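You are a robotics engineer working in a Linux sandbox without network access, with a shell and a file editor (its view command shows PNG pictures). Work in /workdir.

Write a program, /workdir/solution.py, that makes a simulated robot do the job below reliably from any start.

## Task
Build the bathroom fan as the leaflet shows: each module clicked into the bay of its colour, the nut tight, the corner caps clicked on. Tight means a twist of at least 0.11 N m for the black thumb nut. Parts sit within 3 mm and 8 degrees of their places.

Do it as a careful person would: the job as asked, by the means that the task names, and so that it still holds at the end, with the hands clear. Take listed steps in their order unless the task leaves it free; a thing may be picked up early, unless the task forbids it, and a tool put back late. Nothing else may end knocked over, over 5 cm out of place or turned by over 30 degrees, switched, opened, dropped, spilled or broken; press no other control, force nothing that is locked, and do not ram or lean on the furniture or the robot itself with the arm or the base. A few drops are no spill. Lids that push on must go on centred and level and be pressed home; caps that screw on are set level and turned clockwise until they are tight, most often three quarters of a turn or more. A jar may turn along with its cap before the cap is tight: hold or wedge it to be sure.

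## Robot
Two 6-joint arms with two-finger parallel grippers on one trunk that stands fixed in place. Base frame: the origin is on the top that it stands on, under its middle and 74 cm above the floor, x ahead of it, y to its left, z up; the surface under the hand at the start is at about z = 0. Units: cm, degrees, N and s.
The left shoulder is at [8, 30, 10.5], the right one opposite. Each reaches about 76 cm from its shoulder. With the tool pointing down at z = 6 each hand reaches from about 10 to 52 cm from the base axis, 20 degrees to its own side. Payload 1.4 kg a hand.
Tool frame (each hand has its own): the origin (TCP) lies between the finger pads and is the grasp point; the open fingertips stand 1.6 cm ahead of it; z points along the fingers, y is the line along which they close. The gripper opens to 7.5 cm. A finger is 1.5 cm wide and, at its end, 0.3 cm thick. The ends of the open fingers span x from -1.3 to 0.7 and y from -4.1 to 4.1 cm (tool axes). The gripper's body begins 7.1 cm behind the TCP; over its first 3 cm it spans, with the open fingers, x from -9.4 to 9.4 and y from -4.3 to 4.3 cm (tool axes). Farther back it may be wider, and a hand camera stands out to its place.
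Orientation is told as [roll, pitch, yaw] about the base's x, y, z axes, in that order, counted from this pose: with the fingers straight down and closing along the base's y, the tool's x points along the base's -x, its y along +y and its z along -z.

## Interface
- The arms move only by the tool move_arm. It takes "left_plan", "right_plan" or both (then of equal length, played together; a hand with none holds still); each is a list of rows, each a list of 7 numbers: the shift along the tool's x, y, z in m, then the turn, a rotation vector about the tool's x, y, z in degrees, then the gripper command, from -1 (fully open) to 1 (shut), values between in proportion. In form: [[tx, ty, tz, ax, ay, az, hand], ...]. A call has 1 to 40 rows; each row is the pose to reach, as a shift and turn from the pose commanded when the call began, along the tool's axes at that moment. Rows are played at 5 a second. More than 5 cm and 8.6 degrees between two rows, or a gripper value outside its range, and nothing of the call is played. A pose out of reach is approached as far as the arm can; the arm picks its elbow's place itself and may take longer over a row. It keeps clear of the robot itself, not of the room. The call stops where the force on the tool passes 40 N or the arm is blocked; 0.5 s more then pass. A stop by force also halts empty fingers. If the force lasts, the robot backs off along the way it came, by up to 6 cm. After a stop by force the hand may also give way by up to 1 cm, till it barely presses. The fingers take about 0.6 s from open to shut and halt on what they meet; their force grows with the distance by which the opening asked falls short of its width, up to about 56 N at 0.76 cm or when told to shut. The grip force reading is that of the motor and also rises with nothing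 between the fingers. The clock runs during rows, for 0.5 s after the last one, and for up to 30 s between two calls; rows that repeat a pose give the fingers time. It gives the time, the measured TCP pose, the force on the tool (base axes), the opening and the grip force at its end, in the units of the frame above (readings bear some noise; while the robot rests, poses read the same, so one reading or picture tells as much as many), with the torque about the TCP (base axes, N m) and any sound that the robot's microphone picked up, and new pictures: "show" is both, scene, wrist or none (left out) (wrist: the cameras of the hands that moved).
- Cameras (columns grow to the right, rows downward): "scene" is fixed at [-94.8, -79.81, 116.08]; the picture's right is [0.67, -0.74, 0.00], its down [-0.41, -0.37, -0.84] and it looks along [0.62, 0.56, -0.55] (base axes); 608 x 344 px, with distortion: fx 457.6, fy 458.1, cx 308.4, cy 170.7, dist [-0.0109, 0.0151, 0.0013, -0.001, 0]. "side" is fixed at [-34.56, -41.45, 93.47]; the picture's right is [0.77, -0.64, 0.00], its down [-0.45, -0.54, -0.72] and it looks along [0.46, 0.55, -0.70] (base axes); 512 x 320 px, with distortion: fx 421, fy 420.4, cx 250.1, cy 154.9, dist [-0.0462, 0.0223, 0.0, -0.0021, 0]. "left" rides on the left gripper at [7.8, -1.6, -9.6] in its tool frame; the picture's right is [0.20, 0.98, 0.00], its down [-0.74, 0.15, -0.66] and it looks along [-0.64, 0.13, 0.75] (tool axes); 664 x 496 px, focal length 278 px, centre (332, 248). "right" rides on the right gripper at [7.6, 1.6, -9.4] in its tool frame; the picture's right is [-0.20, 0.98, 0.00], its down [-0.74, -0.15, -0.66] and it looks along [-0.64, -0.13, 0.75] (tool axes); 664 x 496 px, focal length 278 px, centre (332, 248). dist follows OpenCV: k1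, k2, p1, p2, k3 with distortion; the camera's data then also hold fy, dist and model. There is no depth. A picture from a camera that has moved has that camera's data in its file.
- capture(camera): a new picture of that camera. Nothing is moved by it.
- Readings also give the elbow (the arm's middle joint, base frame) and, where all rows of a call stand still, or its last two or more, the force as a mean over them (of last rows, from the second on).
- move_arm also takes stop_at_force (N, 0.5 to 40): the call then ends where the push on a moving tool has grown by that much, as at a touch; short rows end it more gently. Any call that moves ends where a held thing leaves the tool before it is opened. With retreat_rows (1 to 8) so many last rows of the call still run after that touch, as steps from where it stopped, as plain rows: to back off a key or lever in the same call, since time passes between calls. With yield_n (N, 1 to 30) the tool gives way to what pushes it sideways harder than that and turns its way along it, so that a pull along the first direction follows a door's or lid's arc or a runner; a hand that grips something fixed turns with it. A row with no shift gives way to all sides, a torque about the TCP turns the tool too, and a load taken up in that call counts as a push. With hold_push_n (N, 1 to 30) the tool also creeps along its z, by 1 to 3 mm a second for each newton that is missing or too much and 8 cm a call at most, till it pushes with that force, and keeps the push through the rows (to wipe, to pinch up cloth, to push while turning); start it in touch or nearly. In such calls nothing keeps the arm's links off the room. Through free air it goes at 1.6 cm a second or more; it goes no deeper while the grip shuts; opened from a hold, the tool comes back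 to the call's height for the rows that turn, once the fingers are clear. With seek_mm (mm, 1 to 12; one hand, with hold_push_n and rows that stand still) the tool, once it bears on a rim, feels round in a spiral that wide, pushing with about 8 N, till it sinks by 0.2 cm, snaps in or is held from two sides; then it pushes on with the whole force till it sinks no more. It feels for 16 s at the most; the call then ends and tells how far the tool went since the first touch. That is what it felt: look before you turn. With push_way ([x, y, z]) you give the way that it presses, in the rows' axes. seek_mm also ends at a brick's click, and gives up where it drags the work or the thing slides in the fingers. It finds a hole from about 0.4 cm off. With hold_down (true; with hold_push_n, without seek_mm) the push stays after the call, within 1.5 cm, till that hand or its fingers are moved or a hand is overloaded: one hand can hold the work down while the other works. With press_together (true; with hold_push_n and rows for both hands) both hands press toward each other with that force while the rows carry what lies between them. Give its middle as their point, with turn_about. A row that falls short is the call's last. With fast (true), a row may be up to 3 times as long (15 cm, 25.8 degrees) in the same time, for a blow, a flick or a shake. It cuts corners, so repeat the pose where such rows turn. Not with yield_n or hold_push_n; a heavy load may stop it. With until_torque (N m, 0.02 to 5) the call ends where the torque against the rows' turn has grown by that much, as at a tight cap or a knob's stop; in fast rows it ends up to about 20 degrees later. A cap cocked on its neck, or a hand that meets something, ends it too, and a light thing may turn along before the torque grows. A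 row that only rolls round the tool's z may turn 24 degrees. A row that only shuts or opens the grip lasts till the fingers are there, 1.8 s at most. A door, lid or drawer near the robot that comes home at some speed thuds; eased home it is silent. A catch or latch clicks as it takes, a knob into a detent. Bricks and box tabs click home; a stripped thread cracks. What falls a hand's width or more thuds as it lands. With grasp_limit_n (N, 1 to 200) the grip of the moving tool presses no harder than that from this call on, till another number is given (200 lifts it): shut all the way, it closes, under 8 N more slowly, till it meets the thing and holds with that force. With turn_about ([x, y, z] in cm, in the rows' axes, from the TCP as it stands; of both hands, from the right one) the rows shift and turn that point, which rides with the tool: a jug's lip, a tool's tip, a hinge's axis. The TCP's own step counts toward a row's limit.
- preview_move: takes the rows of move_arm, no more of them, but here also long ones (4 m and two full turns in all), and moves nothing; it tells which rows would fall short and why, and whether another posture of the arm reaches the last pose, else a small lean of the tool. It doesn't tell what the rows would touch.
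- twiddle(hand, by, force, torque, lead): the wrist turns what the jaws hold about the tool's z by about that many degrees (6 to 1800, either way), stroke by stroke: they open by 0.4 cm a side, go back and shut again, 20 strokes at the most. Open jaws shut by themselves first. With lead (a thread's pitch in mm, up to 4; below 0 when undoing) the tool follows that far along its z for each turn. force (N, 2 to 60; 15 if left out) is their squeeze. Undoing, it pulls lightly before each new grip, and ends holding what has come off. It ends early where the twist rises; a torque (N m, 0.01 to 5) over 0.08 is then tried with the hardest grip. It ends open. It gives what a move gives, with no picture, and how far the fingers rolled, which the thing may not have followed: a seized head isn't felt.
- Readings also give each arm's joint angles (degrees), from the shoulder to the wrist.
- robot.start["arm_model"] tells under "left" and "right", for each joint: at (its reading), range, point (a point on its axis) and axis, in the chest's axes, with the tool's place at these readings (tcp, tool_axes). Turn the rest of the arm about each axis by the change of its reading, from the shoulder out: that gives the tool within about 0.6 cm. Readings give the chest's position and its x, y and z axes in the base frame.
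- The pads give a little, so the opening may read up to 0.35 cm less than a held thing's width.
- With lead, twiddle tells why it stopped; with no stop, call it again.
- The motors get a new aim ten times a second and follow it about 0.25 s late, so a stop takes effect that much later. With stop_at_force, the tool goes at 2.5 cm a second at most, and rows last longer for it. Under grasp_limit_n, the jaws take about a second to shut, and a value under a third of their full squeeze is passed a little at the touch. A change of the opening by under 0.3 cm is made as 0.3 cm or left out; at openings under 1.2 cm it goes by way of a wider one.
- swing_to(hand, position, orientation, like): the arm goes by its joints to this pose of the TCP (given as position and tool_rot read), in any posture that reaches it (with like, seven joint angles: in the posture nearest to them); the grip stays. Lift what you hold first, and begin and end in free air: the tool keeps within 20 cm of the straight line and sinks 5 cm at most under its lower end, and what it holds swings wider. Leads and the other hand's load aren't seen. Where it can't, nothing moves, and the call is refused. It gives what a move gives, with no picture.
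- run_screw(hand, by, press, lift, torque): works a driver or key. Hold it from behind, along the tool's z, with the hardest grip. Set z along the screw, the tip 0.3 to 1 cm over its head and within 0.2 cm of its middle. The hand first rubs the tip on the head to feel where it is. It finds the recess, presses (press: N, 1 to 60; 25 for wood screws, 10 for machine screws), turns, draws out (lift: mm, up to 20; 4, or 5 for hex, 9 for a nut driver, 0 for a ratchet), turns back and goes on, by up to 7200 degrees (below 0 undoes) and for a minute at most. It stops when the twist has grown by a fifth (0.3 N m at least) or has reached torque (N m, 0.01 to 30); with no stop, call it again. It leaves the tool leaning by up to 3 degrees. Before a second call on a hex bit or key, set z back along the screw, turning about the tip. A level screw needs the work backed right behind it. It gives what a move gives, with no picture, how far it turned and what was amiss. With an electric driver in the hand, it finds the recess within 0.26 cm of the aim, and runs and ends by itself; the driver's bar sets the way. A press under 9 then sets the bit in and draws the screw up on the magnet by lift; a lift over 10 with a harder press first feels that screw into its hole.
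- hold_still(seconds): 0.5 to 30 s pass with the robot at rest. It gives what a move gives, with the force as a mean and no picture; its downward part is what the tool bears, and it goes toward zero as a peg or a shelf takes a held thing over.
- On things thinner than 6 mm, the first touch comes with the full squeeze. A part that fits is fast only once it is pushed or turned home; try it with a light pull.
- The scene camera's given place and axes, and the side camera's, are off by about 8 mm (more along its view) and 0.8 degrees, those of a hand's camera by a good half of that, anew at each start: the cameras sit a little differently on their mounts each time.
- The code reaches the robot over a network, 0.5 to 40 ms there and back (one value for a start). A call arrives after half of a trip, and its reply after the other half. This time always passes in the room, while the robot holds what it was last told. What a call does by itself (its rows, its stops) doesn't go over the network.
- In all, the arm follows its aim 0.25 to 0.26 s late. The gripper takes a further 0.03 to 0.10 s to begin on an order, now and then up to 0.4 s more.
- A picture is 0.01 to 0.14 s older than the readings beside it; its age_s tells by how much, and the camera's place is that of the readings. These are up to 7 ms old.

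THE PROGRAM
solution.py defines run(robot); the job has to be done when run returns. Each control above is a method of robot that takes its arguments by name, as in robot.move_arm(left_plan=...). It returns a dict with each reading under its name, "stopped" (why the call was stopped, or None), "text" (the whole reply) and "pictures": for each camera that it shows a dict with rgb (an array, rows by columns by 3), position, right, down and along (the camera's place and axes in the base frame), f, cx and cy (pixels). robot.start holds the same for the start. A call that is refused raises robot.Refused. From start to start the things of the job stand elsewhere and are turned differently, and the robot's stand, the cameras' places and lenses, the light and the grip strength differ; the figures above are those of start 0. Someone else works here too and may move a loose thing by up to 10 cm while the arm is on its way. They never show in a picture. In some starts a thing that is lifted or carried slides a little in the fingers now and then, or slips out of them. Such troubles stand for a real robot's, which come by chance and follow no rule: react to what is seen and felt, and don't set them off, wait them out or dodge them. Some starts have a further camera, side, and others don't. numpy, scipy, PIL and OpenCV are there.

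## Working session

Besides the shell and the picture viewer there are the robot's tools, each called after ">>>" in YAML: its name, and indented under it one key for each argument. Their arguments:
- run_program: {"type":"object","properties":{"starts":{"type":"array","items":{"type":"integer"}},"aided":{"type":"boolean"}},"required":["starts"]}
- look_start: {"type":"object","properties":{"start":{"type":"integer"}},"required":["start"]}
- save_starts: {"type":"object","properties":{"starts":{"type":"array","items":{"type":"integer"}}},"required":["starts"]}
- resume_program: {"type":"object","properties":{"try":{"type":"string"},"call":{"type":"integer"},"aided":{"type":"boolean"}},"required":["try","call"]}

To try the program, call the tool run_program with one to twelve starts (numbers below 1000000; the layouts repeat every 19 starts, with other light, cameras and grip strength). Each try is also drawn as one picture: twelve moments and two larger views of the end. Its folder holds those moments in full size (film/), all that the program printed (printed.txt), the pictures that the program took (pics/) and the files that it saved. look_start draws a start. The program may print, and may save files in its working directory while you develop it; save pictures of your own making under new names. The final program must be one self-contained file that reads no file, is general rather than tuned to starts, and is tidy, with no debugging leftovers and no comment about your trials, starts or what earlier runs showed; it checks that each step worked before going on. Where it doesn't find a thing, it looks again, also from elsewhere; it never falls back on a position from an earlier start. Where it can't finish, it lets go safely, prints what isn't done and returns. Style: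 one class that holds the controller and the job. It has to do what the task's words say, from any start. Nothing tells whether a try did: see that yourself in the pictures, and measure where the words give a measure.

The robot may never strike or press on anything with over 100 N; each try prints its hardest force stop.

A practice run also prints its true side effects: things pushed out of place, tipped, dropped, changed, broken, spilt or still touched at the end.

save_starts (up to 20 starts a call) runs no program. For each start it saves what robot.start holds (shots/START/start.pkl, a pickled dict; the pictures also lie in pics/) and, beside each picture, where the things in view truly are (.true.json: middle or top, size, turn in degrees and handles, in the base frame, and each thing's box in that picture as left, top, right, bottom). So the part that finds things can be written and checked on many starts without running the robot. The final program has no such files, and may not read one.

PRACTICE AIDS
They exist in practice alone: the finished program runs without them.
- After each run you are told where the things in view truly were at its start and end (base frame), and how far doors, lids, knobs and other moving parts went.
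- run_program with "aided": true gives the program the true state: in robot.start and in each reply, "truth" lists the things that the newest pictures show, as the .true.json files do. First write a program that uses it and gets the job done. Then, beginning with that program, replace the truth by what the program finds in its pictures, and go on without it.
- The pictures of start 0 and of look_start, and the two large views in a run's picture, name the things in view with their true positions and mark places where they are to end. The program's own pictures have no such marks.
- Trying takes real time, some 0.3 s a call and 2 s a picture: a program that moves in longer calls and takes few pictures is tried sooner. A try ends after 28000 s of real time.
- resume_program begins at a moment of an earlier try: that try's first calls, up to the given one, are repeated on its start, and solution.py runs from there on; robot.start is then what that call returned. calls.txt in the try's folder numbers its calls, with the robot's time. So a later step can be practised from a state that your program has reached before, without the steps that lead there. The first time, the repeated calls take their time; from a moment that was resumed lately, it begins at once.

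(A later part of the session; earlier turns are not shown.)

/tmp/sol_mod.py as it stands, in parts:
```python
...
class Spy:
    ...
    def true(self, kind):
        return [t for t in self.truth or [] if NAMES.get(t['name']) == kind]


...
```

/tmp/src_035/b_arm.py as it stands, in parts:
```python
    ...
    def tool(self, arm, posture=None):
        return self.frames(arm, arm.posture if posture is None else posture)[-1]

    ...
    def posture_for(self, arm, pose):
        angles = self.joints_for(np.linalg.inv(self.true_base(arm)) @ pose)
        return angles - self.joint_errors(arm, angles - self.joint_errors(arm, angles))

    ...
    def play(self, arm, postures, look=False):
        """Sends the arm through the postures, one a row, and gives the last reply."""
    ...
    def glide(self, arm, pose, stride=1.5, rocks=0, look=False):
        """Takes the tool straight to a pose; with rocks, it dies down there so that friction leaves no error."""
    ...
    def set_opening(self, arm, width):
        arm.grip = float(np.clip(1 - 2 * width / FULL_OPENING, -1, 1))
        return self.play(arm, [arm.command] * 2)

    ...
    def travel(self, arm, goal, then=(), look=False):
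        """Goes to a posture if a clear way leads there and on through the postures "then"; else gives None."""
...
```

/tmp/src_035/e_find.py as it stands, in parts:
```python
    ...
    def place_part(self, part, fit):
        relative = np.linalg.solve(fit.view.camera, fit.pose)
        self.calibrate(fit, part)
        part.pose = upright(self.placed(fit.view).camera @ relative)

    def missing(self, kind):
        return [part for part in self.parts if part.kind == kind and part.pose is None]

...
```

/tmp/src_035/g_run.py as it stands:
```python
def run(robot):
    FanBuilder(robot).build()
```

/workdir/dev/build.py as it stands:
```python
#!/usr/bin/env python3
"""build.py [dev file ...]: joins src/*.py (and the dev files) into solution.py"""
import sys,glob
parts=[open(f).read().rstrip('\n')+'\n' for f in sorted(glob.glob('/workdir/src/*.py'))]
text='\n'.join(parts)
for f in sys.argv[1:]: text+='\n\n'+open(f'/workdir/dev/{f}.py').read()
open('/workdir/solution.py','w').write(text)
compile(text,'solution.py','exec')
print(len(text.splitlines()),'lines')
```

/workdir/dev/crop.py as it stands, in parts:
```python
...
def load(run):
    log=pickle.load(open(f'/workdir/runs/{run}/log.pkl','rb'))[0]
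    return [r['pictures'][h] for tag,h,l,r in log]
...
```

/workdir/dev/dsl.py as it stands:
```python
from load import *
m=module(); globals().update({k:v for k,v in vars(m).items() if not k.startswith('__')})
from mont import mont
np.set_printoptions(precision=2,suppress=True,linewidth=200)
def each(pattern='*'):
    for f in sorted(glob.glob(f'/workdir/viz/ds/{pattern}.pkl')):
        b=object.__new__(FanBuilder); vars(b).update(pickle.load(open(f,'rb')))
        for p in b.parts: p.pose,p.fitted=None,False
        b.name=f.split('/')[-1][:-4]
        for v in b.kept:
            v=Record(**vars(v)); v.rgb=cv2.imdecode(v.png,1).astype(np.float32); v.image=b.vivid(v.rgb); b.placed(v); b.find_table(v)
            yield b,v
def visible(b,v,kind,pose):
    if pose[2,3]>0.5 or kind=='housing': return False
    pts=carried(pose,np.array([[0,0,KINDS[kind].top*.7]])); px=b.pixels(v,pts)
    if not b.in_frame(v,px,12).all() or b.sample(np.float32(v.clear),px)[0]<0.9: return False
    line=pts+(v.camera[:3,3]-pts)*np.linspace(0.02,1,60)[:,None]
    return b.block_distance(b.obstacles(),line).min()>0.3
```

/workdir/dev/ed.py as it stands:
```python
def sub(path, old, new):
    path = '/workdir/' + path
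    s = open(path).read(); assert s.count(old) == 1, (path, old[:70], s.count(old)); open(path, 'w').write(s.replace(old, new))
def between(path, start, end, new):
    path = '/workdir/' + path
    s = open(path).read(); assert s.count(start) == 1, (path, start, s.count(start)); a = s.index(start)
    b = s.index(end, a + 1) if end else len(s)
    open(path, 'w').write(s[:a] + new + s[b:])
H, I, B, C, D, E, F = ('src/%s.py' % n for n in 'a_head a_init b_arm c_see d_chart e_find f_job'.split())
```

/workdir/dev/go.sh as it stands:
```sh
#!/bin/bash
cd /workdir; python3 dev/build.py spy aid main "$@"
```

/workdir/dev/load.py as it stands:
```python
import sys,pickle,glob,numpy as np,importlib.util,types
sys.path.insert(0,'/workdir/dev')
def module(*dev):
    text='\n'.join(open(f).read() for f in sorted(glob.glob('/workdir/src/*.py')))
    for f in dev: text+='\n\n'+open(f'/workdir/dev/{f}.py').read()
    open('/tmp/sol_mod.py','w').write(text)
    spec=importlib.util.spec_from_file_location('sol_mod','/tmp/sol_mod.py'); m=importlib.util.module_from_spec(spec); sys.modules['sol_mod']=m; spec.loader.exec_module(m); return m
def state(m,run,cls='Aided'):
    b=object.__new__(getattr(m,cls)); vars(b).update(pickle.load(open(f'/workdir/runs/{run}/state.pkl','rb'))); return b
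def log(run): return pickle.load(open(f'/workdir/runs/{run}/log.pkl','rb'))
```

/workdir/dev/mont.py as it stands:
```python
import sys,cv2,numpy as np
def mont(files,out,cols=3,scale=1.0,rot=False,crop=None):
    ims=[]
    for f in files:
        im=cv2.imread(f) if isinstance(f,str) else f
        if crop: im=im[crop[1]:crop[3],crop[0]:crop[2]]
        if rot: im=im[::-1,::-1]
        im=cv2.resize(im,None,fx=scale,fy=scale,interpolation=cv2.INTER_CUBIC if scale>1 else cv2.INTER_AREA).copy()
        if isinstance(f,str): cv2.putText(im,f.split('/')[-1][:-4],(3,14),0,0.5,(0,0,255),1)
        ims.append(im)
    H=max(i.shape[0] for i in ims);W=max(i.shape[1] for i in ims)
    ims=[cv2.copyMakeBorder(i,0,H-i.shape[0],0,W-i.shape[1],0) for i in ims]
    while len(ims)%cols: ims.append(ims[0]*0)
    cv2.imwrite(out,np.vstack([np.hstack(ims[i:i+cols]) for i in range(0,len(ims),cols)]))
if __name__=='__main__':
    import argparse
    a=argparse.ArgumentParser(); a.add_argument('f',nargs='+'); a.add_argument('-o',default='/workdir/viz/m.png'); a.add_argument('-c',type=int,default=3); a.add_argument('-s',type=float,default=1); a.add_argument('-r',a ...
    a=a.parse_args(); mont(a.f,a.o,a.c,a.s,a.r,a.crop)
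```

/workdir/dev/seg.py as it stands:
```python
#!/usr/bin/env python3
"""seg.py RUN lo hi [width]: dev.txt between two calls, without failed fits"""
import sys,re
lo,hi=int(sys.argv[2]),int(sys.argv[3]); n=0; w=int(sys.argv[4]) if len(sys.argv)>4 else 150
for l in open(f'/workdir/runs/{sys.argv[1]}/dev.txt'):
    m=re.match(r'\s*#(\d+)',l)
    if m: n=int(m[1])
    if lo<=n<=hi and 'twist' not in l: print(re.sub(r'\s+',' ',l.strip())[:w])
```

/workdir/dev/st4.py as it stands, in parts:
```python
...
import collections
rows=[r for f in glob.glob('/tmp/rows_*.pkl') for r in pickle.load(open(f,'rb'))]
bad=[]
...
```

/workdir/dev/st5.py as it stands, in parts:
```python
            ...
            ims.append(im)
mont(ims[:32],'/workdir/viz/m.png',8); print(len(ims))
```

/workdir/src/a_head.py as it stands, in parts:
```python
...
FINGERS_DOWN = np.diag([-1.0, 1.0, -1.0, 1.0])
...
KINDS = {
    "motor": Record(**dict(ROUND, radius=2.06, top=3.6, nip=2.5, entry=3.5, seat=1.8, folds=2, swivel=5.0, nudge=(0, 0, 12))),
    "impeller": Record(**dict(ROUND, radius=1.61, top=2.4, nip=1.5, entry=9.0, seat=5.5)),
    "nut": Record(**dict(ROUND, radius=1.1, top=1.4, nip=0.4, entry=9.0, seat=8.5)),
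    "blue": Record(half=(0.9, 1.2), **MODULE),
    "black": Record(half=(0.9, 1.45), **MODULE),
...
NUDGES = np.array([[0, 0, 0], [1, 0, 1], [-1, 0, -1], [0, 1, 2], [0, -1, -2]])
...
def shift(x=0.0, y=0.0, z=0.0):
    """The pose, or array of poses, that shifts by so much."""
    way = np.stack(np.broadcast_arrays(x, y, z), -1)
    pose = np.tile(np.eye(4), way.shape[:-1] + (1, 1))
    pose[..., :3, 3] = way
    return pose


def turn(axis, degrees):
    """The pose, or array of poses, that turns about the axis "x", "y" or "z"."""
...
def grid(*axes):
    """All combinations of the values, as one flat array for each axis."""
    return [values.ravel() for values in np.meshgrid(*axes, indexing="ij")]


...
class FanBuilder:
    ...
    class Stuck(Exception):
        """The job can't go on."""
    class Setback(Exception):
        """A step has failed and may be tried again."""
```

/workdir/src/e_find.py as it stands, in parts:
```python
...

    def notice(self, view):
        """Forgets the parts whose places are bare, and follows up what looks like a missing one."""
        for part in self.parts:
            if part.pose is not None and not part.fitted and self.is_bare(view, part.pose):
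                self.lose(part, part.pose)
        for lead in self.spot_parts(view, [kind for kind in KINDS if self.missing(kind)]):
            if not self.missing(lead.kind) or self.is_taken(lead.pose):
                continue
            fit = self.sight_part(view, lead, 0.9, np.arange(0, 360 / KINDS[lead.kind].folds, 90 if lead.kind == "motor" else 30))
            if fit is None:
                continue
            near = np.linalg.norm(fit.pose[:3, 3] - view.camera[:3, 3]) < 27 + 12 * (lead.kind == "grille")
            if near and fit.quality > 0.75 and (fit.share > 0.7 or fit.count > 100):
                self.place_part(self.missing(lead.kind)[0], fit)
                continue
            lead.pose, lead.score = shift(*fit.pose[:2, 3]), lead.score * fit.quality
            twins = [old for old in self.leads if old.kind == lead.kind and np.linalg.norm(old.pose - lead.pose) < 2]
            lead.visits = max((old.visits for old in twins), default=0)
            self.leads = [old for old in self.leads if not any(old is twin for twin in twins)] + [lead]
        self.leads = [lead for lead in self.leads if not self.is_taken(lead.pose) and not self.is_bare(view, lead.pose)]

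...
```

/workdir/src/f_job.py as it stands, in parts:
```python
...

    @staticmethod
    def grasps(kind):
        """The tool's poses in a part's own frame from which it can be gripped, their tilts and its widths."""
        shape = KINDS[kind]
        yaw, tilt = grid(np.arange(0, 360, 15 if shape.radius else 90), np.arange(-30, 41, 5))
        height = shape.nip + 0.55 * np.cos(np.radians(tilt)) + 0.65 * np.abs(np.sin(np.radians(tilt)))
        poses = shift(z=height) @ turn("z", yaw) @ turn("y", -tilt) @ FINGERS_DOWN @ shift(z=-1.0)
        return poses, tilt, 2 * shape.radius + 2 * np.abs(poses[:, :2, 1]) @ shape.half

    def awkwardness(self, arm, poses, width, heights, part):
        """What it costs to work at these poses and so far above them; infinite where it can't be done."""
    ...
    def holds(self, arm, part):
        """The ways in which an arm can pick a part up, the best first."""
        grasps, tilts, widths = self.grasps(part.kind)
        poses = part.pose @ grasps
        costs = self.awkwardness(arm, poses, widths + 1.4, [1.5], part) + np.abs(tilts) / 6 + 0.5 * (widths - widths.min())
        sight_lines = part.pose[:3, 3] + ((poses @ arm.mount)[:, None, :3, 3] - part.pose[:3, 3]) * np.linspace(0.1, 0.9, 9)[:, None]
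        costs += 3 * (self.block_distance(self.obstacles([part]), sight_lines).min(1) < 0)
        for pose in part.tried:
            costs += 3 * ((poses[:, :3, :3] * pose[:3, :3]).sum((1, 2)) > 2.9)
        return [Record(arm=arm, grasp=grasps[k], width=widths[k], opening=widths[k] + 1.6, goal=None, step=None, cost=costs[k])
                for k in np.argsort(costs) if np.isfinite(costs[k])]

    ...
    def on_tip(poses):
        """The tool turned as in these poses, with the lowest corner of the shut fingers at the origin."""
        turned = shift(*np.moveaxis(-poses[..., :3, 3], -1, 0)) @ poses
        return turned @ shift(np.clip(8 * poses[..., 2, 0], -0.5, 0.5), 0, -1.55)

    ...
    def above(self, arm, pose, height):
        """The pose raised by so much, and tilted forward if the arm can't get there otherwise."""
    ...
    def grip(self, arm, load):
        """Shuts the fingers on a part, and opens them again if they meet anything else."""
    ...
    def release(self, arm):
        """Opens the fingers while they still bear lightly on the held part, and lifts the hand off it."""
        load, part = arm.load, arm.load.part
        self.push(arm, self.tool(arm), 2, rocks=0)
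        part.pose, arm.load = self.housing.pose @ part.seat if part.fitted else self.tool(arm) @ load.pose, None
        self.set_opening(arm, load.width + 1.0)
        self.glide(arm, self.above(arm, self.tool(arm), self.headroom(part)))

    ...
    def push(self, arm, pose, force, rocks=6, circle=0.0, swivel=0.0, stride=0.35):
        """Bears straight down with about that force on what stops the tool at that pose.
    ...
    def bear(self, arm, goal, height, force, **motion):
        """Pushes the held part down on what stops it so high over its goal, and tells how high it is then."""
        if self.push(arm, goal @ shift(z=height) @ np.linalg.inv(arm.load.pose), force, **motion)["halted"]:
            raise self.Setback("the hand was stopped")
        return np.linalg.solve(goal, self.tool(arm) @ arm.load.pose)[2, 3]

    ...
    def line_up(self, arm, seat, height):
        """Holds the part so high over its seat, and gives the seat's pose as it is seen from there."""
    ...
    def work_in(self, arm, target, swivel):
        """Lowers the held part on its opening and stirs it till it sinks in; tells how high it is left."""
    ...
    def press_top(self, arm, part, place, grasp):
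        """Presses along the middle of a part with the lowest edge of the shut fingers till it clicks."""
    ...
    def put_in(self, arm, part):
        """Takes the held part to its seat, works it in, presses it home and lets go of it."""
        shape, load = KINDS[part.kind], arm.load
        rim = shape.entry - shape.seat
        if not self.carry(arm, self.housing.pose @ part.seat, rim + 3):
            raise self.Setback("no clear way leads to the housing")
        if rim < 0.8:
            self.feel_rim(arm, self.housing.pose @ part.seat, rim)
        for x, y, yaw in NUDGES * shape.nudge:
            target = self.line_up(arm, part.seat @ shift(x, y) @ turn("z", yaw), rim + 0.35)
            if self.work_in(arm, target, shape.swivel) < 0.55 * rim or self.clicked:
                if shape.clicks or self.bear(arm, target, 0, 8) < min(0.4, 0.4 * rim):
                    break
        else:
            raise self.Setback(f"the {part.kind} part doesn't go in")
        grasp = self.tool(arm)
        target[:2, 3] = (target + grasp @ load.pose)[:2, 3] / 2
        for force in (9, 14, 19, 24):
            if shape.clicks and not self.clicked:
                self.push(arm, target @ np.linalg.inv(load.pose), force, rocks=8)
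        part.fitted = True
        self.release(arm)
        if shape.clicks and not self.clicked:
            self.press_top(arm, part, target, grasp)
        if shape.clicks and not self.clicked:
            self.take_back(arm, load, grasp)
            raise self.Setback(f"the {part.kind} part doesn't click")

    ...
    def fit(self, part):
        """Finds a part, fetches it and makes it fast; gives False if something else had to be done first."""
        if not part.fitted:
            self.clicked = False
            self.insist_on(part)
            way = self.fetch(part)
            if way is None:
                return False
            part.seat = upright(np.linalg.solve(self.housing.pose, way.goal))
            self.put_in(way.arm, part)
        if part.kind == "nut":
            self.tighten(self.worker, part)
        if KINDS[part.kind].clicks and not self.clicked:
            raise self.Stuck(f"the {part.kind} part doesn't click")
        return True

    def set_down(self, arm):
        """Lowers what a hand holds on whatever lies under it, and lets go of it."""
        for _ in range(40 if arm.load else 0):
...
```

```bash
cd /workdir; cat dev/main.py; sed -n 1,200p dev/aid.py; ls runs/035_start106; sed -n '535,575p' runs/035_start106/calls.txt | cut -c1-200; ls dev
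```

```text
def run(robot):
    import contextlib, sys
    spy = Spy(robot)
    with open('dev.txt', 'w') as f, contextlib.redirect_stdout(f):
        try:
            b = Aided(spy)
            main(b, spy)
        except Exception:
            traceback.print_exc(file=sys.stdout)
    spy.save()
    b.dump()
    print(''.join(open('dev.txt').readlines()[-1:])[-200:])
class Aided(FanBuilder):
    def view_of(self, arm, reply):
        view = super().view_of(arm, reply)
        view.n = self.robot.n
        view.truth = reply.get('truth')
        jpg = cv2.imencode('.png', view.rgb.astype(np.uint8))[1]
        self.kept = getattr(self, 'kept', []) + [Record(**{**vars(view), 'image': None, 'rgb': None, 'png': jpg, 'load': view.load and Record(**vars(view.load)), 'survey': False})]
        return view

    def take_in(self, view):
        self.kept[-1].survey = True
        print('#%d survey %s' % (view.n, view.arm.name), view.posture.round(), 'cam', view.camera[:3, 3].round(), 'miss', [p.kind for p in self.parts if p.pose is None])
        super().take_in(view)

    def match(self, view, thing, expected, doubt):
        fit = super().match(view, thing, expected, doubt)
        if fit:
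            tw = twist_between(expected, fit.pose)
            print('#%d %s q%.2f n%d off %s %s' % (view.n, thing.kind, fit.quality, fit.count, ' '.join('%.2f' % x for x in tw[:3]), ' '.join('%.1f' % x for x in tw[3:])))
        else:
            print('#%d %s q0.00 not in view' % (view.n, thing.kind))
        return fit

    def place_part(self, part, fit):
        new = part.pose is None
        super().place_part(part, fit)
        t = self.robot.true(part.kind)
        if new and t and self.robot.housing0:
            h = self.robot.housing0
            p = shift(*h['centre'][:2]) @ turn('z', h['yaw']) @ np.linalg.inv(self.housing.pose) @ part.pose
            t = min(t, key=lambda t: np.linalg.norm(p[:2, 3] - t['centre'][:2]))
            fold = 360 / KINDS[part.kind].folds
            print('   FOUND %s q%.2f err' % (part.kind, fit.quality), p[:2, 3] - t['centre'][:2], 'z %.2f' % p[2, 3], 'yaw err %.1f' % ((heading(p) - t['yaw'] + fold / 2) % fold - fold / 2) if fold > 40 else '')

    def push(self, arm, pose, force, rocks=6, **kw):
        self.last_push = super().push(arm, pose, force, rocks, **kw)
        if kw.get('stride') == 2.0:
            print('#%d twist 0' % self.robot.n, self.last_push[arm.name + '_ft_torque'][2])
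        if force >= 9:
            print('#%d   bear (press) F%d c0.0 Fz %.0f' % (self.robot.n, force, self.last_push[arm.name + '_force'][2]), twist_between(pose, self.tool(arm)))
        return self.last_push
    watch = False

    def bear(self, arm, goal, height, force, **motion):
        h = super().bear(arm, goal, height, force, **motion)
        t = self.robot.true(arm.load.part.kind)
        t = min(t, key=lambda t: np.linalg.norm(goal[:3, 3] - t['centre'])) if t else None
        here = twist_between(np.eye(4), np.linalg.solve(goal, self.tool(arm) @ arm.load.pose))
        print('#%d   bear %s h%.2f F%d c%.1f -> Fz %.0f at' % (self.robot.n, arm.load.part.kind, height, force, motion.get('circle', 0), self.last_push[arm.name + '_force'][2]), here[:3], t and ('true h %.1f' % (t['foot_top_z'][0] - KINDS[arm.load.part.kind].seat), t['yaw'], t['tilt']))
        return h

    def approach(self, part, way):
        line = '#%d ===== pick %s %s cost %.1f tilt %.0f w %.1f t=%.0f' % (self.robot.n, part.kind, way.arm.name, way.cost, 180 - slant(way.grasp), way.opening, self.robot.clock)
        line += ' %s -> %s' % (part.pose[:2, 3], 'DRAG %s' % way.step if way.step is not None else 'ASIDE' if way.goal is None else way.goal[:3, 3])
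        try:
            ok = True
            ok = super().approach(part, way)
        finally:
            print(line if ok else line.replace('===== pick', 'noway'))
        return ok

    def watch_load(self, arm, reply, *a):
        old = arm.load.pose
        view = super().watch_load(arm, reply, *a)
        tw = twist_between(old, arm.load.pose)
        if not a and (np.abs(tw[:3]).max() > 0.1 or np.abs(tw[3:]).max() > 2):
            print('#%d SLIDE %s' % (view.n, arm.load.part.kind), tw)
        return view

    def feel_rim(self, arm, target, rim):
        old = arm.load.pose
        super().feel_rim(arm, target, rim)
        print('#%d   rim correction' % self.robot.n, twist_between(old, arm.load.pose)[:3])

    def dump(self, name='state.pkl'):
        d = {k: v for k, v in vars(self).items() if k != 'robot'}
        d['surveys'] = [Record(**{**vars(s), 'table': np.uint8(s.table), 'clear': None}) for s in self.surveys]
        pickle.dump(d, open(name, 'wb'))

    def note(self, *a):
        print('#%d' % self.robot.n, *a)
calls.txt
dev.txt
film
film.png
log.pkl
pics
printed.txt
solution.py
state.pkl
535 1050.0 s move_arm
536 1053.5 s move_arm
537 1057.0 s move_arm
538 1062.6 s move_arm
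539 1063.7 s move_arm
540 1064.4 s swing_to
541 1065.9 s move_arm
542 1067.0 s move_arm
543 1068.2 s move_arm
544 1071.1 s move_arm
545 1074.6 s move_arm
546 1078.5 s move_arm
547 1082.3 s move_arm
548 1086.0 s move_arm
549 1089.7 s move_arm
550 1092.4 s move_arm
551 1093.4 s move_arm
552 1094.5 s move_arm
553 1097.4 s move_arm
554 1100.7 s move_arm
555 1104.7 s move_arm
556 1108.4 s move_arm
557 1112.1 s move_arm
558 1115.8 s move_arm
559 1118.6 s move_arm
560 1119.5 s move_arm
561 1120.6 s move_arm
562 1123.5 s move_arm
563 1126.9 s move_arm
564 1130.8 s move_arm
565 1134.5 s move_arm
566 1138.3 s move_arm
567 1142.0 s move_arm
568 1144.7 s move_arm
569 1144.8 s preview_move
570 1147.5 s move_arm
aid.py
base.py
bias.py
build.py
cal0.py
chk.pkl
chk3.py
chk4.py
crop.py
ds.py
dsl.py
ed.py
ex10.py
ex11.py
ex12.py
ex13.py
ex14.py
ex15.py
ex16.py
ex17.py
ex18.py
ex2.py
ex3.py
ex4.py
ex5.py
ex6.py
ex7.py
ex8.py
ex9.py
feas.py
feas2.py
feas2_lib.py
feas3.py
feas4.py
feas5.py
feas6.py
feas7.py
feas8.py
fit_cal.py
fit_fing.py
fit_fing2.py
fit_housing.py
fit_parts.py
fit_parts2.py
fitchk.py
fitchk2.py
geo.py
go.sh
hous.pkl
jig.py
job.py
kin.py
last.sh
lay.py
load.py
main.py
mk14.py
mk15.py
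mk17.py
mont.py
pic.py
prep.py
res.py
resume.py
seg.py
shapefit.py
show.sh
spy.py
st1.py
st2.py
st3.py
st4.py
st5.py
sum.py
t1.py
v1.py
v10.py
v11.py
v2.py
v3.py
v4.py
v5.py
v6.py
v7.py
v8.py
v9.py
```

```bash
cd /workdir; cat dev/resume.py; tail -3 runs/035_start106/calls.txt; tail -5 runs/035_start106/dev.txt; cat /tmp/bash_jobs.1000/b1057fd31514/stdout; ls /tmp/rows*
```

```text
def run(robot):
    import contextlib, sys
    spy = Spy(robot)
    with open('dev.txt', 'w') as f, contextlib.redirect_stdout(f):
        try:
            b = object.__new__(Aided)
            vars(b).update(pickle.load(open(STATE, 'rb')))
            b.robot, b.kept = spy, []
            main(b, spy)
        except Exception:
            traceback.print_exc(file=sys.stdout)
    spy.save()
    print(''.join(open('dev.txt').readlines()[-1:])[-200:])
568 1144.7 s move_arm
569 1144.8 s preview_move
570 1147.5 s move_arm
#566   bear (press) F26 c0.0 Fz 25 [-0.51  0.1  -0.7   0.64  1.7  -0.27]
#567   bear (press) F33 c0.0 Fz 29 [-0.59  0.07 -1.05  0.84  2.2  -0.18]
Stopped: the green part doesn't click
Not done: green, grille, cap, cap, cap, cap
STUCKls: cannot access '/tmp/rows*': No such file or directory
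```

```bash
cd /workdir; cat > dev/ex19.py <<'EOF'
STATE = '/workdir/runs/035_start106/state.pkl'
def main(b, spy):
    part = [p for p in b.parts if p.kind == 'green'][0]
    place = b.housing.pose @ part.seat
    arm = b.worker
    def tell():
        g, h = spy.true('green'), spy.true('housing')
        if g and h:
            g, h = g[0], h[0]
            print('   true', turn('z', -h['yaw'])[:2, :2] @ (np.array(g['centre'][:2]) - h['centre'][:2]), g['foot_top_z'], g['yaw'] - h['yaw'], g['tilt'], h['centre'], h['yaw'], h['tilt'])
    yaw, tilt = grid(np.arange(0, 360, 15), np.arange(-30, 41, 5))
    poses = shift(*(place @ [0, 0, 1.95, 1])[:3]) @ b.on_tip(turn('z', yaw) @ turn('y', -tilt) @ FINGERS_DOWN)
    for a in b.arms:
        c = b.awkwardness(a, poses, np.zeros(len(poses)), [1.5], part) + np.abs(tilt) / 6
        print(a.name, [(yaw[k], tilt[k], round(c[k], 1)) for k in np.argsort(c)[:5]])
    c = b.awkwardness(arm, poses, np.zeros(len(poses)), [1.5], part) + np.abs(tilt) / 6
    pose = poses[np.argmin(c)]
    b.set_opening(arm, 0)
    b.travel(arm, b.posture_for(arm, b.above(arm, pose, 4)), look=True); tell()
    for off in (0, 1.2, -1.2):
        p = shift(*place[:3, 0] * off) @ pose
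        r = b.glide(arm, shift(z=0.5) @ p, rocks=10, look=True); tell()
        for f in (4, 12, 19, 26, 33):
            r = b.push(arm, p, f)
            print('force', r[arm.name + '_force'], r[arm.name + '_ft_torque'])
            if f in (12, 33) or b.clicked:
                b.play(arm, [arm.command], look=True); tell()
            if b.clicked: return
        b.glide(arm, shift(z=1.0) @ p)
EOF
python3 dev/build.py spy aid ex19 resume
```

```text
2052 lines
```

>>> resume_program:
  try: "035_start106"
  call: 570
  aided: true

```text
start 106: the program ran to its end; ended at 1222 s after 30 calls; force stops 0; side effects: none; picture: runs/036_start106/film.png
truly, at the start (base frame, cm): fan motor middle [44.3, 19.3, 3.6], turned 59.0 degrees; grey impeller middle [51.2, 16.6, 1.2], turned -158.0 degrees; fan grille middle [58.8, -4.8, 1.9], turned -170.0 degrees; green timer module middle [37.4, 16.4, 0.9], turned -43.0 degrees; black capacitor middle [30.8, -10.1, 0.9], turned 7.0 degrees; blue damp sensor middle [1.9, 9.3, 0.9], turned 100.0 degrees; grey corner cap middle [41.4, -11.0, 0.7], turned 165.0 degrees; fan housing middle [35.0, 3.5, 5.9], turned -180.0 degrees
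truly, at the end (base frame, cm): fan motor middle [34.9, 3.6, 5.4], turned -2.0 degrees; grey impeller middle [34.9, 3.7, 6.7], turned -117.0 degrees; fan grille middle [58.8, -4.8, 1.9], turned -170.0 degrees; green timer module middle [34.9, -2.5, 8.5], turned 0.0 degrees; orange terminal block middle [34.9, 9.7, 8.3], turned 179.0 degrees; black capacitor middle [41.1, 3.6, 8.3], turned 0.0 degrees; blue damp sensor middle [28.8, 3.6, 8.3], turned -180.0 degrees; black thumb nut middle [34.9, 3.6, 8.6], turned -4.0 degrees; grey corner cap middle [41.4, -11.0, 0.7], turned 165.0 degrees; grey corner cap middle [25.5, -13.1, 0.7], turned 65.0 degrees; fan housing middle [34.9, 3.6, 5.9], turned 180.0 degrees
   true [-0.   6.1] [7.4, 9.6] -180.0 21 [34.9, 3.6, 5.9] 180.0 0
```

```bash
cd /workdir; cat runs/036_start106/dev.txt | cut -c1-220; cat /tmp/bash_jobs.1000/b1057fd31514/stdout | cut -c1-220; ls runs/036_start106/pics | tail -4
```

```text
left [(np.int64(315), np.int64(10), np.float64(2.3)), (np.int64(300), np.int64(10), np.float64(2.5)), (np.int64(315), np.int64(15), np.float64(2.5)), (np.int64(300), np.int64(15), np.float64(2.6)), (np.int64(330), np.int
right [(np.int64(45), np.int64(10), np.float64(1.7)), (np.int64(30), np.int64(10), np.float64(1.8)), (np.int64(150), np.int64(0), np.float64(1.8)), (np.int64(60), np.int64(10), np.float64(1.8)), (np.int64(300), np.int64(
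   true [-0.   6.1] [7.4, 9.6] -180.0 21 [34.9, 3.6, 5.9] 180.0 0
   true [-0.   6.1] [7.4, 9.6] -180.0 21 [34.9, 3.6, 5.9] 180.0 0
force [1.7, -1.0, 6.2] [0.08, 0.12, 0.02]
#6   bear (press) F12 c0.0 Fz 12 [-0.07 -0.02  0.02  0.07  0.17 -0.04]
force [0.0, 0.7, 11.5] [0.09, 0.09, -0.01]
   true [-0.   6.1] [7.4, 9.6] -180.0 21 [34.9, 3.6, 5.9] 180.0 0
#8   bear (press) F19 c0.0 Fz 21 [-0.07 -0.03 -0.1   0.28  0.24 -0.12]
force [-1.0, -0.5, 21.1] [0.04, 0.14, 0.02]
#9   bear (press) F26 c0.0 Fz 26 [-0.14  0.09 -0.35  0.63  0.46  0.  ]
force [0.3, -0.4, 26.3] [0.1, 0.17, 0.05]
#10   bear (press) F33 c0.0 Fz 31 [-0.17  0.07 -0.85  0.98  0.95 -0.1 ]
force [1.3, -2.0, 30.8] [0.09, 0.08, 0.02]
   true [-0.   6.1] [7.4, 9.6] -180.0 21 [34.9, 3.6, 5.9] 180.0 0
   true [-0.   6.1] [7.4, 9.6] -180.0 21 [34.9, 3.6, 5.9] 180.0 0
force [-0.4, -0.4, 4.3] [0.03, 0.08, 0.01]
#15   bear (press) F12 c0.0 Fz 12 [ 0.03 -0.06 -0.01 -0.15  0.03  0.04]
force [-0.5, 0.2, 12.1] [0.08, 0.09, 0.01]
   true [-0.   6.1] [7.4, 9.6] -180.0 21 [34.9, 3.6, 5.9] 180.0 0
#17   bear (press) F19 c0.0 Fz 18 [-0.06 -0.1  -0.13 -0.01  0.17 -0.16]
force [-1.3, 2.0, 18.2] [0.07, 0.11, 0.01]
#18   bear (press) F26 c0.0 Fz 25 [-0.2  -0.06 -0.39  0.56  0.46 -0.11]
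force [0.8, -1.4, 25.3] [0.12, 0.19, 0.03]
#19   bear (press) F33 c0.0 Fz 28 [-0.21 -0.04 -0.88  0.91  0.95 -0.12]
force [-1.1, 1.8, 27.6] [0.03, 0.08, 0.0]
   true [-0.   6.1] [7.4, 9.6] -180.0 21 [34.9, 3.6, 5.9] 180.0 0
   true [-0.   6.1] [7.4, 9.6] -180.0 21 [34.9, 3.6, 5.9] 180.0 0
force [-2.4, 3.5, 2.6] [-0.02, 0.0, 0.03]
#24   bear (press) F12 c0.0 Fz 11 [-0.07 -0.05 -0.01 -0.2  -0.04  0.06]
force [-2.5, 3.0, 10.8] [0.02, 0.08, 0.01]
   true [0.  6.1] [7.4, 9.6] 180.0 21 [34.9, 3.6, 5.9] -180.0 0
#26   bear (press) F19 c0.0 Fz 21 [-0.09 -0.08 -0.12  0.02  0.17  0.16]
force [0.5, -1.5, 20.9] [0.1, 0.17, 0.0]
#27   bear (press) F26 c0.0 Fz 23 [-0.2  -0.02 -0.37  0.5   0.67 -0.03]
force [-1.5, 1.9, 22.9] [0.08, 0.17, 0.04]
#28   bear (press) F33 c0.0 Fz 30 [-0.2   0.03 -0.9   0.78  1.09 -0.04]
force [-0.6, 0.5, 29.5] [0.11, 0.1, 0.05]
   true [-0.   6.1] [7.4, 9.6] -180.0 21 [34.9, 3.6, 5.9] 180.0 0
2256.4755108356476
3026.0481741428375
   motor true 158 lead 0.94 fit 0.91 nearok 42/60 score [0.41 0.7 ] | false 1897 >0.6: 383 fit {'-': 10, 'cap': 1} ok {'-': 3}
impeller true 128 lead 0.93 fit 0.87 nearok 34/39 score [0.41 0.58] | false 494 >0.6: 6 fit {'-': 11} ok {'-': 1}
     nut true 224 lead 0.98 fit 0.96 nearok 52/70 score [0.5  0.77] | false 400 >0.6: 36 fit {'black': 26, '-': 13, 'cap': 1} ok {'-': 1}
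    blue true 238 lead 0.99 fit 0.99 nearok 58/65 score [0.58 0.8 ] | false 5 >0.6: 4 fit {'-': 5} ok {}
   black true 228 lead 0.95 fit 0.95 nearok 55/70 score [0.51 0.73] | false 1014 >0.6: 291 fit {'nut': 85, 'impeller': 53, '-': 117, 'cap': 14, 'blue': 2, 'motor': 1} ok {'blue': 1, '-': 1}
  orange true 256 lead 0.95 fit 0.95 nearok 56/64 score [0.59 0.86] | false 218 >0.6: 37 fit {'motor': 49, '-': 50, 'cap': 2, 'black': 1, 'impeller': 1, 'nut': 1} ok {'black': 1}
   green true 253 lead 0.99 fit 0.98 nearok 57/76 score [0.5  0.69] | false 8 >0.6: 2 fit {'-': 3} ok {}
  grille true 211 lead 1.00 fit 1.00 nearok 75/127 score [0.44 0.59] | false 718 >0.6: 58 fit {'-': 6} ok {}
     cap true 1006 lead 0.98 fit 0.95 nearok 243/280 score [0.76 0.94] | false 4179 >0.6: 997 fit {'black': 77, 'nut': 13, 'blue': 17, '-': 298, 'motor': 12, 'orange': 13, 'impeller': 108, 'grille': 4, 'green': 3} ok {'m
motor
   0-27 T48 q [0.67 0.75 0.8 ] F4 ['- 0.76/0.83', '- 0.71/0.61', '- 0.71/0.86', '- 0.64/0.73']
   27-36 T33 q [0.72 0.76 0.81] F0 []
   36-55 T46 q [0.7  0.8  0.84] F1 ['- 0.82/0.69']
impeller
   0-27 T34 q [0.79 0.9  0.95] F1 ['- 0.90/0.60']
   27-36 T29 q [0.86 0.91 0.95] F0 []
   36-55 T40 q [0.87 0.93 0.95] F5 ['- 0.70/0.33', '- 0.67/0.33', '- 0.60/0.34', '- 0.60/0.31', '- 0.60/0.32']
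nut
   0-27 T52 q [0.8  0.9  0.93] F2 ['- 0.93/0.87', 'bla 0.67/0.45']
   27-36 T61 q [0.83 0.9  0.94] F7 ['bla 0.67/0.54', 'bla 0.64/0.40', 'bla 0.62/0.53', 'bla 0.62/0.58', 'bla 0.60/0.40', 'bla 0.60/0.60']
   36-55 T73 q [0.87 0.91 0.93] F18 ['- 0.90/0.64', '- 0.88/0.79', 'bla 0.78/0.49', 'bla 0.76/0.39', 'bla 0.76/0.60', 'bla 0.72/0.40']
blue
   0-27 T59 q [0.85 0.95 1.  ] F0 []
   27-36 T81 q [0.91 0.96 1.  ] F2 ['- 0.87/0.82', '- 0.81/0.80']
   36-55 T72 q [0.87 0.94 0.96] F1 ['- 0.72/0.81']
black
   0-27 T58 q [0.7  0.76 0.9 ] F8 ['- 1.00/0.75', 'blu 0.75/0.39', '- 0.67/0.78', 'imp 0.65/0.44', 'imp 0.63/0.44', 'imp 0.61/0.62']
   27-36 T69 q [0.81 0.92 1.  ] F36 ['blu 0.76/0.52', 'imp 0.75/0.48', '- 0.75/0.63', '- 0.73/0.69', '- 0.73/0.34', 'nut 0.71/0.83']
   36-55 T60 q [0.73 0.95 1.  ] F104 ['- 1.00/0.89', '- 0.82/0.31', '- 0.80/0.58', 'nut 0.80/0.47', 'nut 0.80/0.61', 'nut 0.78/0.55']
orange
   0-27 T56 q [0.89 0.96 1.  ] F5 ['bla 0.96/0.35', 'mot 0.66/0.39', 'mot 0.66/0.43', 'mot 0.62/0.49', 'mot 0.62/0.38']
   27-36 T66 q [0.91 0.98 1.  ] F16 ['- 0.98/0.80', '- 0.76/0.44', 'mot 0.74/0.46', 'mot 0.72/0.55', 'mot 0.68/0.70', 'mot 0.67/0.62']
   36-55 T78 q [0.94 0.99 1.  ] F51 ['- 1.00/0.89', '- 1.00/0.95', 'mot 0.89/0.40', 'mot 0.87/0.62', '- 0.83/0.52', 'mot 0.83/0.48']
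green
   0-27 T59 q [0.78 0.93 0.97] F0 []
   27-36 T62 q [0.77 0.93 0.98] F2 ['- 1.00/0.72', '- 0.97/0.72']
   36-55 T77 q [0.75 0.92 0.98] F0 []
grille
   0-27 T10 q [0.78 0.9  0.93] F0 []
   27-36 T51 q [0.86 0.92 0.95] F0 []
   36-55 T100 q [0.84 0.91 0.94] F3 ['- 0.99/0.34', '- 0.89/0.30', '- 0.79/0.55']
cap
   0-27 T243 q [0.81 0.88 0.91] F30 ['- 0.88/0.94', '- 0.88/0.51', 'mot 0.79/0.46', 'mot 0.78/0.35', 'mot 0.74/0.47', '- 0.71/0.56']
   27-36 T276 q [0.88 0.93 0.95] F105 ['- 0.95/0.97', '- 0.95/0.94', '- 0.95/0.96', 'bla 0.79/0.77', 'blu 0.76/0.34', 'bla 0.74/0.74']
   36-55 T360 q [0.88 0.93 0.97] F267 ['- 0.98/0.96', '- 0.98/0.97', '- 0.97/0.87', '- 0.97/0.93', '- 0.95/0.98', '- 0.95/0.93']
655_left.json
655_left.png
659_left.json
659_left.png
```

```bash
cd /workdir/dev; cat > /tmp/q.py <<'EOF'
from dsl import *
rows=sum((pickle.load(open(f,'rb')) for f in glob.glob('/tmp/rows_*.pkl')),[])
def old(r): return r.dist<27+12*(r.kind=='grille') and r.q>0.75 and (r.share>0.7 or r.count>100)
def new(r):
    big=r.kind in('motor','impeller','grille')
    need=(0.67 if r.kind=='motor' else 0.75)+(0.08*(r.dist>27) if not big else 0)
    return r.dist<(44 if big else 36) and r.q>need and (r.share>0.7 or r.count>100) and r.score>(0.3 if r.dist<27 else 0.45)
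ims=[]
for k in KINDS:
    R=[r for r in rows if r.kind==k]
    T=[r for r in R if r.true==k]; Fa=[r for r in R if r.true!=k]
    print(k,len(T),'old',sum(map(old,T)),sum(map(old,Fa)),'new',sum(map(new,T)),sum(map(new,Fa)),[(r.run[4:],r.n,r.true,round(float(r.dist)),round(float(r.q),2),round(float(r.score),2)) for r in Fa if new(r)])
    for r in Fa:
        if new(r):
            im=r.im.copy(); cv2.putText(im,k[:5]+' '+r.run[9:],(2,12),0,0.4,(0,0,255)); ims.append(im)
    print('    share-rejected',sum(r.q>0.75 and r.dist<36 and not (r.share>0.7 or r.count>100) for r in T),'false with low share', sum(r.q>0.8 and r.dist<36 and not (r.share>0.7 or r.count>100) for r in Fa))
while len(ims)%8: ims.append(0*ims[0])
cv2.imwrite('/workdir/viz/m.png',cv2.resize(np.vstack([np.hstack(ims[i:i+8]) for i in range(0,len(ims),8)]),None,fx=1.4,fy=1.4))
EOF
cp /tmp/q.py _q.py; python3 _q.py; rm _q.py
```

```text
motor 158 old 35 1 new 91 3 [('start111', 37, '-', 23, 0.71, 0.61), ('start111', 39, '-', 24, 0.71, 0.86), ('start111', 46, '-', 24, 0.76, 0.83)]
    share-rejected 7 false with low share 0
impeller 128 old 34 1 new 84 1 [('start109', 51, '-', 25, 0.9, 0.6)]
    share-rejected 3 false with low share 1
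nut 224 old 49 1 new 102 1 [('start108', 41, '-', 27, 0.93, 0.87)]
    share-rejected 20 false with low share 1
blue 238 old 58 0 new 138 1 [('start108', 37, '-', 31, 0.87, 0.82)]
    share-rejected 16 false with low share 0
black 228 old 44 1 new 105 1 [('start111', 11, '-', 25, 1.0, 0.75)]
    share-rejected 20 false with low share 7
orange 256 old 56 1 new 122 2 [('start108', 41, '-', 29, 0.98, 0.8), ('start5', 28, 'black', 22, 0.96, 0.35)]
    share-rejected 22 false with low share 7
green 253 old 56 0 new 111 2 [('start108', 144, '-', 32, 0.97, 0.72), ('start108', 151, '-', 28, 1.0, 0.72)]
    share-rejected 33 false with low share 0
grille 211 old 90 0 new 110 0 []
    share-rejected 19 false with low share 0
cap 1006 old 238 4 new 507 7 [('start108', 41, '-', 25, 0.88, 0.94), ('start108', 144, '-', 36, 0.95, 0.97), ('start108', 144, '-', 30, 0.95, 0.94), ('start108', 151, '-', 31, 0.95, 0.96), ('start113', 22, 'motor', 26, 0.79, 0.46), ('start113', 22, 'motor', 27, 0.78, 0.35), ('start2', 32, '-', 24, 0.88, 0.51)]
    share-rejected 50 false with low share 8
```

View /workdir/viz/m.png

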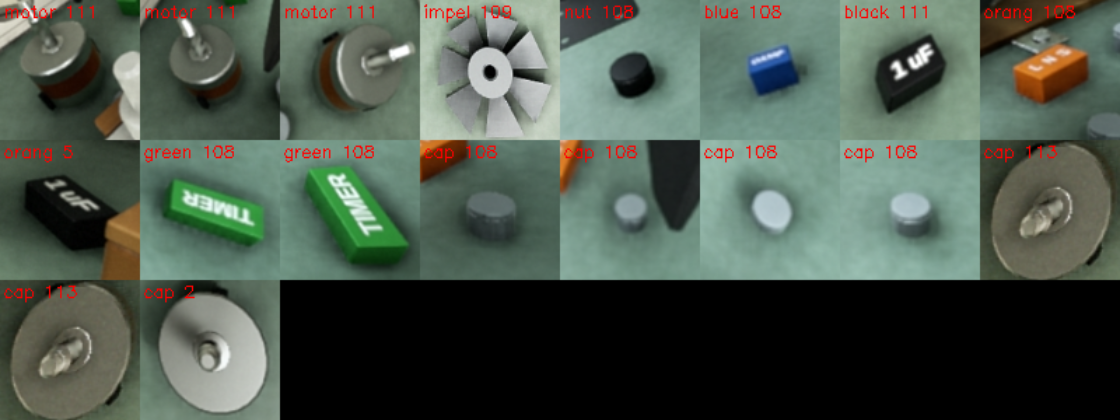

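```bash
cd /workdir/dev; python3 - <<'EOF'
from ed import *
between(E,"            near = np.linalg.norm(fit.pose[:3, 3] - view.camera[:3, 3])","        self.leads = [lead for lead in self.leads if not self.is_taken",'''            lead.pose = shift(*fit.pose[:2, 3])
            twins = [old for old in self.leads if old.kind == lead.kind and np.linalg.norm(old.pose - lead.pose) < 2]
            lead.visits = max((old.visits for old in twins), default=0)
            if self.is_sure(lead, fit):
                self.place_part(self.missing(lead.kind)[0], fit)
            else:
                lead.score *= fit.quality
                self.leads = [old for old in self.leads if not any(old is twin for twin in twins)] + [lead]
''')
sub(E,'''    def notice(self, view):''','''    @staticmethod
    def is_sure(lead, fit):
        """Whether a fit is near, whole and good enough to take a lead for the part."""
        large, distance = KINDS[lead.kind].top > 2, np.linalg.norm(fit.pose[:3, 3] - fit.view.camera[:3, 3])
        needed = 0.67 if lead.kind == "motor" else 0.75 if large or distance < 27 else 0.83
        return (distance < (42 if large else 36) and fit.quality > needed and (fit.share > 0.7 or fit.count > 100)
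                and (lead.score > (0.35 if large else 0.55) or lead.visits > 0))

    def notice(self, view):''')
between(F,"        for x, y, yaw in NUDGES * shape.nudge:","        part.fitted = True\n        self.release(arm)\n        if shape.clicks",'''        for x, y, yaw in NUDGES * shape.nudge:
            target = self.line_up(arm, part.seat @ shift(x, y) @ turn("z", yaw), rim + 0.35)
            height, grasp = self.work_in(arm, target, shape.swivel), self.tool(arm)
            if height < 0.6 * rim:
                target[:2, 3] = (target + grasp @ load.pose)[:2, 3] / 2
                for force in (9, 14, 19, 24):
                    if shape.clicks and not self.clicked:
                        self.push(arm, target @ np.linalg.inv(load.pose), force, rocks=8)
                height = height if shape.clicks else self.bear(arm, target, 0, 8)
            if self.clicked or height < min(0.4, 0.4 * rim):
                break
        else:
            raise self.Setback(f"the {part.kind} part doesn't go in")
''')
sub(F,'''        for pose in part.tried:
''','''        if part.kind == "motor":
            costs += 2 * grasps[:, 0, 1] ** 2
        for pose in part.tried:
''')
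EOF
sed -n '/def press_top/,/the nut$/p' ../src/f_job.py; python3 seg.py 035_start107 39 84 170 | grep -v "q0\.[0-9]* n\|q1.00" | head -30
```

```text
    def press_top(self, arm, part, place, grasp):
        """Presses along the middle of a part with the lowest edge of the shut fingers till it clicks."""
        shape = KINDS[part.kind]
        self.set_opening(arm, 0)
        for offset in np.outer([0, 0.3, -0.3], shape.half * (np.array(shape.half) == max(shape.half))):
            on_top = shift(*(place @ [*offset, shape.top + 0.1, 1])[:3]) @ self.on_tip(grasp)
            self.glide(arm, shift(z=1.0) @ on_top)
            self.glide(arm, shift(z=0.4) @ on_top, rocks=10)
            for force in (4, 12, 19, 25, 30):
                if not self.clicked:
                    self.push(arm, on_top, force)
            if self.clicked:
                break
        self.glide(arm, self.above(arm, on_top, 3.0))

    def take_back(self, arm, load, grasp):
        """Grips a part again that was let go of at its seat."""
        self.set_opening(arm, load.width + 1.0)
        self.glide(arm, grasp, rocks=8)
        load.part.fitted = False
        self.grip(arm, load)

    def put_in(self, arm, part):
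        """Takes the held part to its seat, works it in, presses it home and lets go of it."""
        shape, load = KINDS[part.kind], arm.load
        rim = shape.entry - shape.seat
        if not self.carry(arm, self.housing.pose @ part.seat, rim + 3):
            raise self.Setback("no clear way leads to the housing")
        if rim < 0.8:
            self.feel_rim(arm, self.housing.pose @ part.seat, rim)
        for x, y, yaw in NUDGES * shape.nudge:
            target = self.line_up(arm, part.seat @ shift(x, y) @ turn("z", yaw), rim + 0.35)
            height, grasp = self.work_in(arm, target, shape.swivel), self.tool(arm)
            if height < 0.6 * rim:
                target[:2, 3] = (target + grasp @ load.pose)[:2, 3] / 2
                for force in (9, 14, 19, 24):
                    if shape.clicks and not self.clicked:
                        self.push(arm, target @ np.linalg.inv(load.pose), force, rocks=8)
                height = height if shape.clicks else self.bear(arm, target, 0, 8)
            if self.clicked or height < min(0.4, 0.4 * rim):
                break
        else:
            raise self.Setback(f"the {part.kind} part doesn't go in")
        part.fitted = True
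        self.release(arm)
        if shape.clicks and not self.clicked:
            self.press_top(arm, part, target, grasp)
        if shape.clicks and not self.clicked:
            self.take_back(arm, load, grasp)
            raise self.Setback(f"the {part.kind} part doesn't click")

    # ------------------------------------------------------------------ the nut
#39 survey left [-30. 7. 110. 39. -21. 4.] cam [25. 14. 13.] miss ['orange']
#39 ===== pick motor left cost 4.3 tilt 10 w 5.7 t=106 [ 2.48 43.3 ] -> [26.62 24.92 1.8 ]
#53 bear motor h1.35 F2 c0.0 -> Fz 3 at [-0. 0.06 1.61] None
#54 bear motor h1.50 F3 c0.2 -> Fz 6 at [ 0.08 -0.01 1.6 ] None
#55 bear motor h1.50 F3 c0.5 -> Fz 2 at [ 0.04 -0.01 1.6 ] None
#59 bear motor h1.35 F2 c0.0 -> Fz 2 at [0.07 0.08 1.63] None
#60 bear motor h1.50 F3 c0.2 -> Fz 4 at [0.05 0.02 1.6 ] None
#62 bear motor h1.50 F3 c0.5 -> Fz 3 at [ 0.05 -0.01 1.61] None
#68 bear motor h1.35 F2 c0.0 -> Fz 2 at [0.03 0.01 1.58] None
#70 bear motor h1.50 F3 c0.2 -> Fz 3 at [0.04 0.01 1.57] None
#72 bear motor h1.50 F3 c0.5 -> Fz 3 at [ 0.05 -0.02 1.59] None
Setback: the motor part doesn't go in
#77 bear motor h-0.10 F4 c0.0 -> Fz 4 at [-0.32 0.23 0.08] None
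#83 survey left [ 68. -14. 103. 81. 8. 26.] cam [16. 39. 25.] miss ['motor']
```

```bash
cd /workdir/dev; python3 - <<'EOF'
from ed import *
between(F,"    def press_top(self, arm, part, place, grasp):","    def put_in(self, arm, part):",'''    def press_top(self, arm, part):
        """Presses along the middle of a part with the lowest edge of the shut fingers till it clicks."""
        shape, left = KINDS[part.kind], part.left
        self.set_opening(arm, 0)
        for offset in np.outer([0, 0.3, -0.3], shape.half * (np.array(shape.half) == max(shape.half))):
            on_top = shift(*(left.place @ [*offset, shape.top + 0.1, 1])[:3]) @ self.on_tip(left.grasp)
            self.glide(arm, shift(z=1.0) @ on_top)
            self.glide(arm, shift(z=0.4) @ on_top, rocks=10)
            for force in (4, 12, 19, 25, 30):
                if not self.clicked:
                    self.push(arm, on_top, force)
            if self.clicked:
                break
        self.glide(arm, self.above(arm, on_top, 3.0))

    def take_back(self, arm, part):
        """Grips a part again that was let go of at its seat."""
        self.set_opening(arm, part.left.load.width + 1.2)
        self.glide(arm, part.left.grasp, rocks=8)
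        part.fitted = False
        self.grip(arm, part.left.load)

''')
between(F,"        part.fitted = True\n        self.release(arm)\n        if shape.clicks","    # ------------------------------------------------------------------ the nut",'''        part.fitted, part.left = True, Record(place=target, grasp=grasp, load=load)
        self.release(arm)

''')
sub(F,'''        if KINDS[part.kind].clicks and not self.clicked:
            raise self.Stuck(f"the {part.kind} part doesn't click")
''','''        if KINDS[part.kind].clicks and not self.clicked:
            self.press_top(self.worker, part)
            if not self.clicked:
                self.take_back(self.worker, part)
                raise self.Setback(f"the {part.kind} part doesn't click")
''')
EOF
cd ..; cat src/g_run.py; dev/go.sh job
```

```text
def run(robot):
    FanBuilder(robot).build()
2034 lines
```

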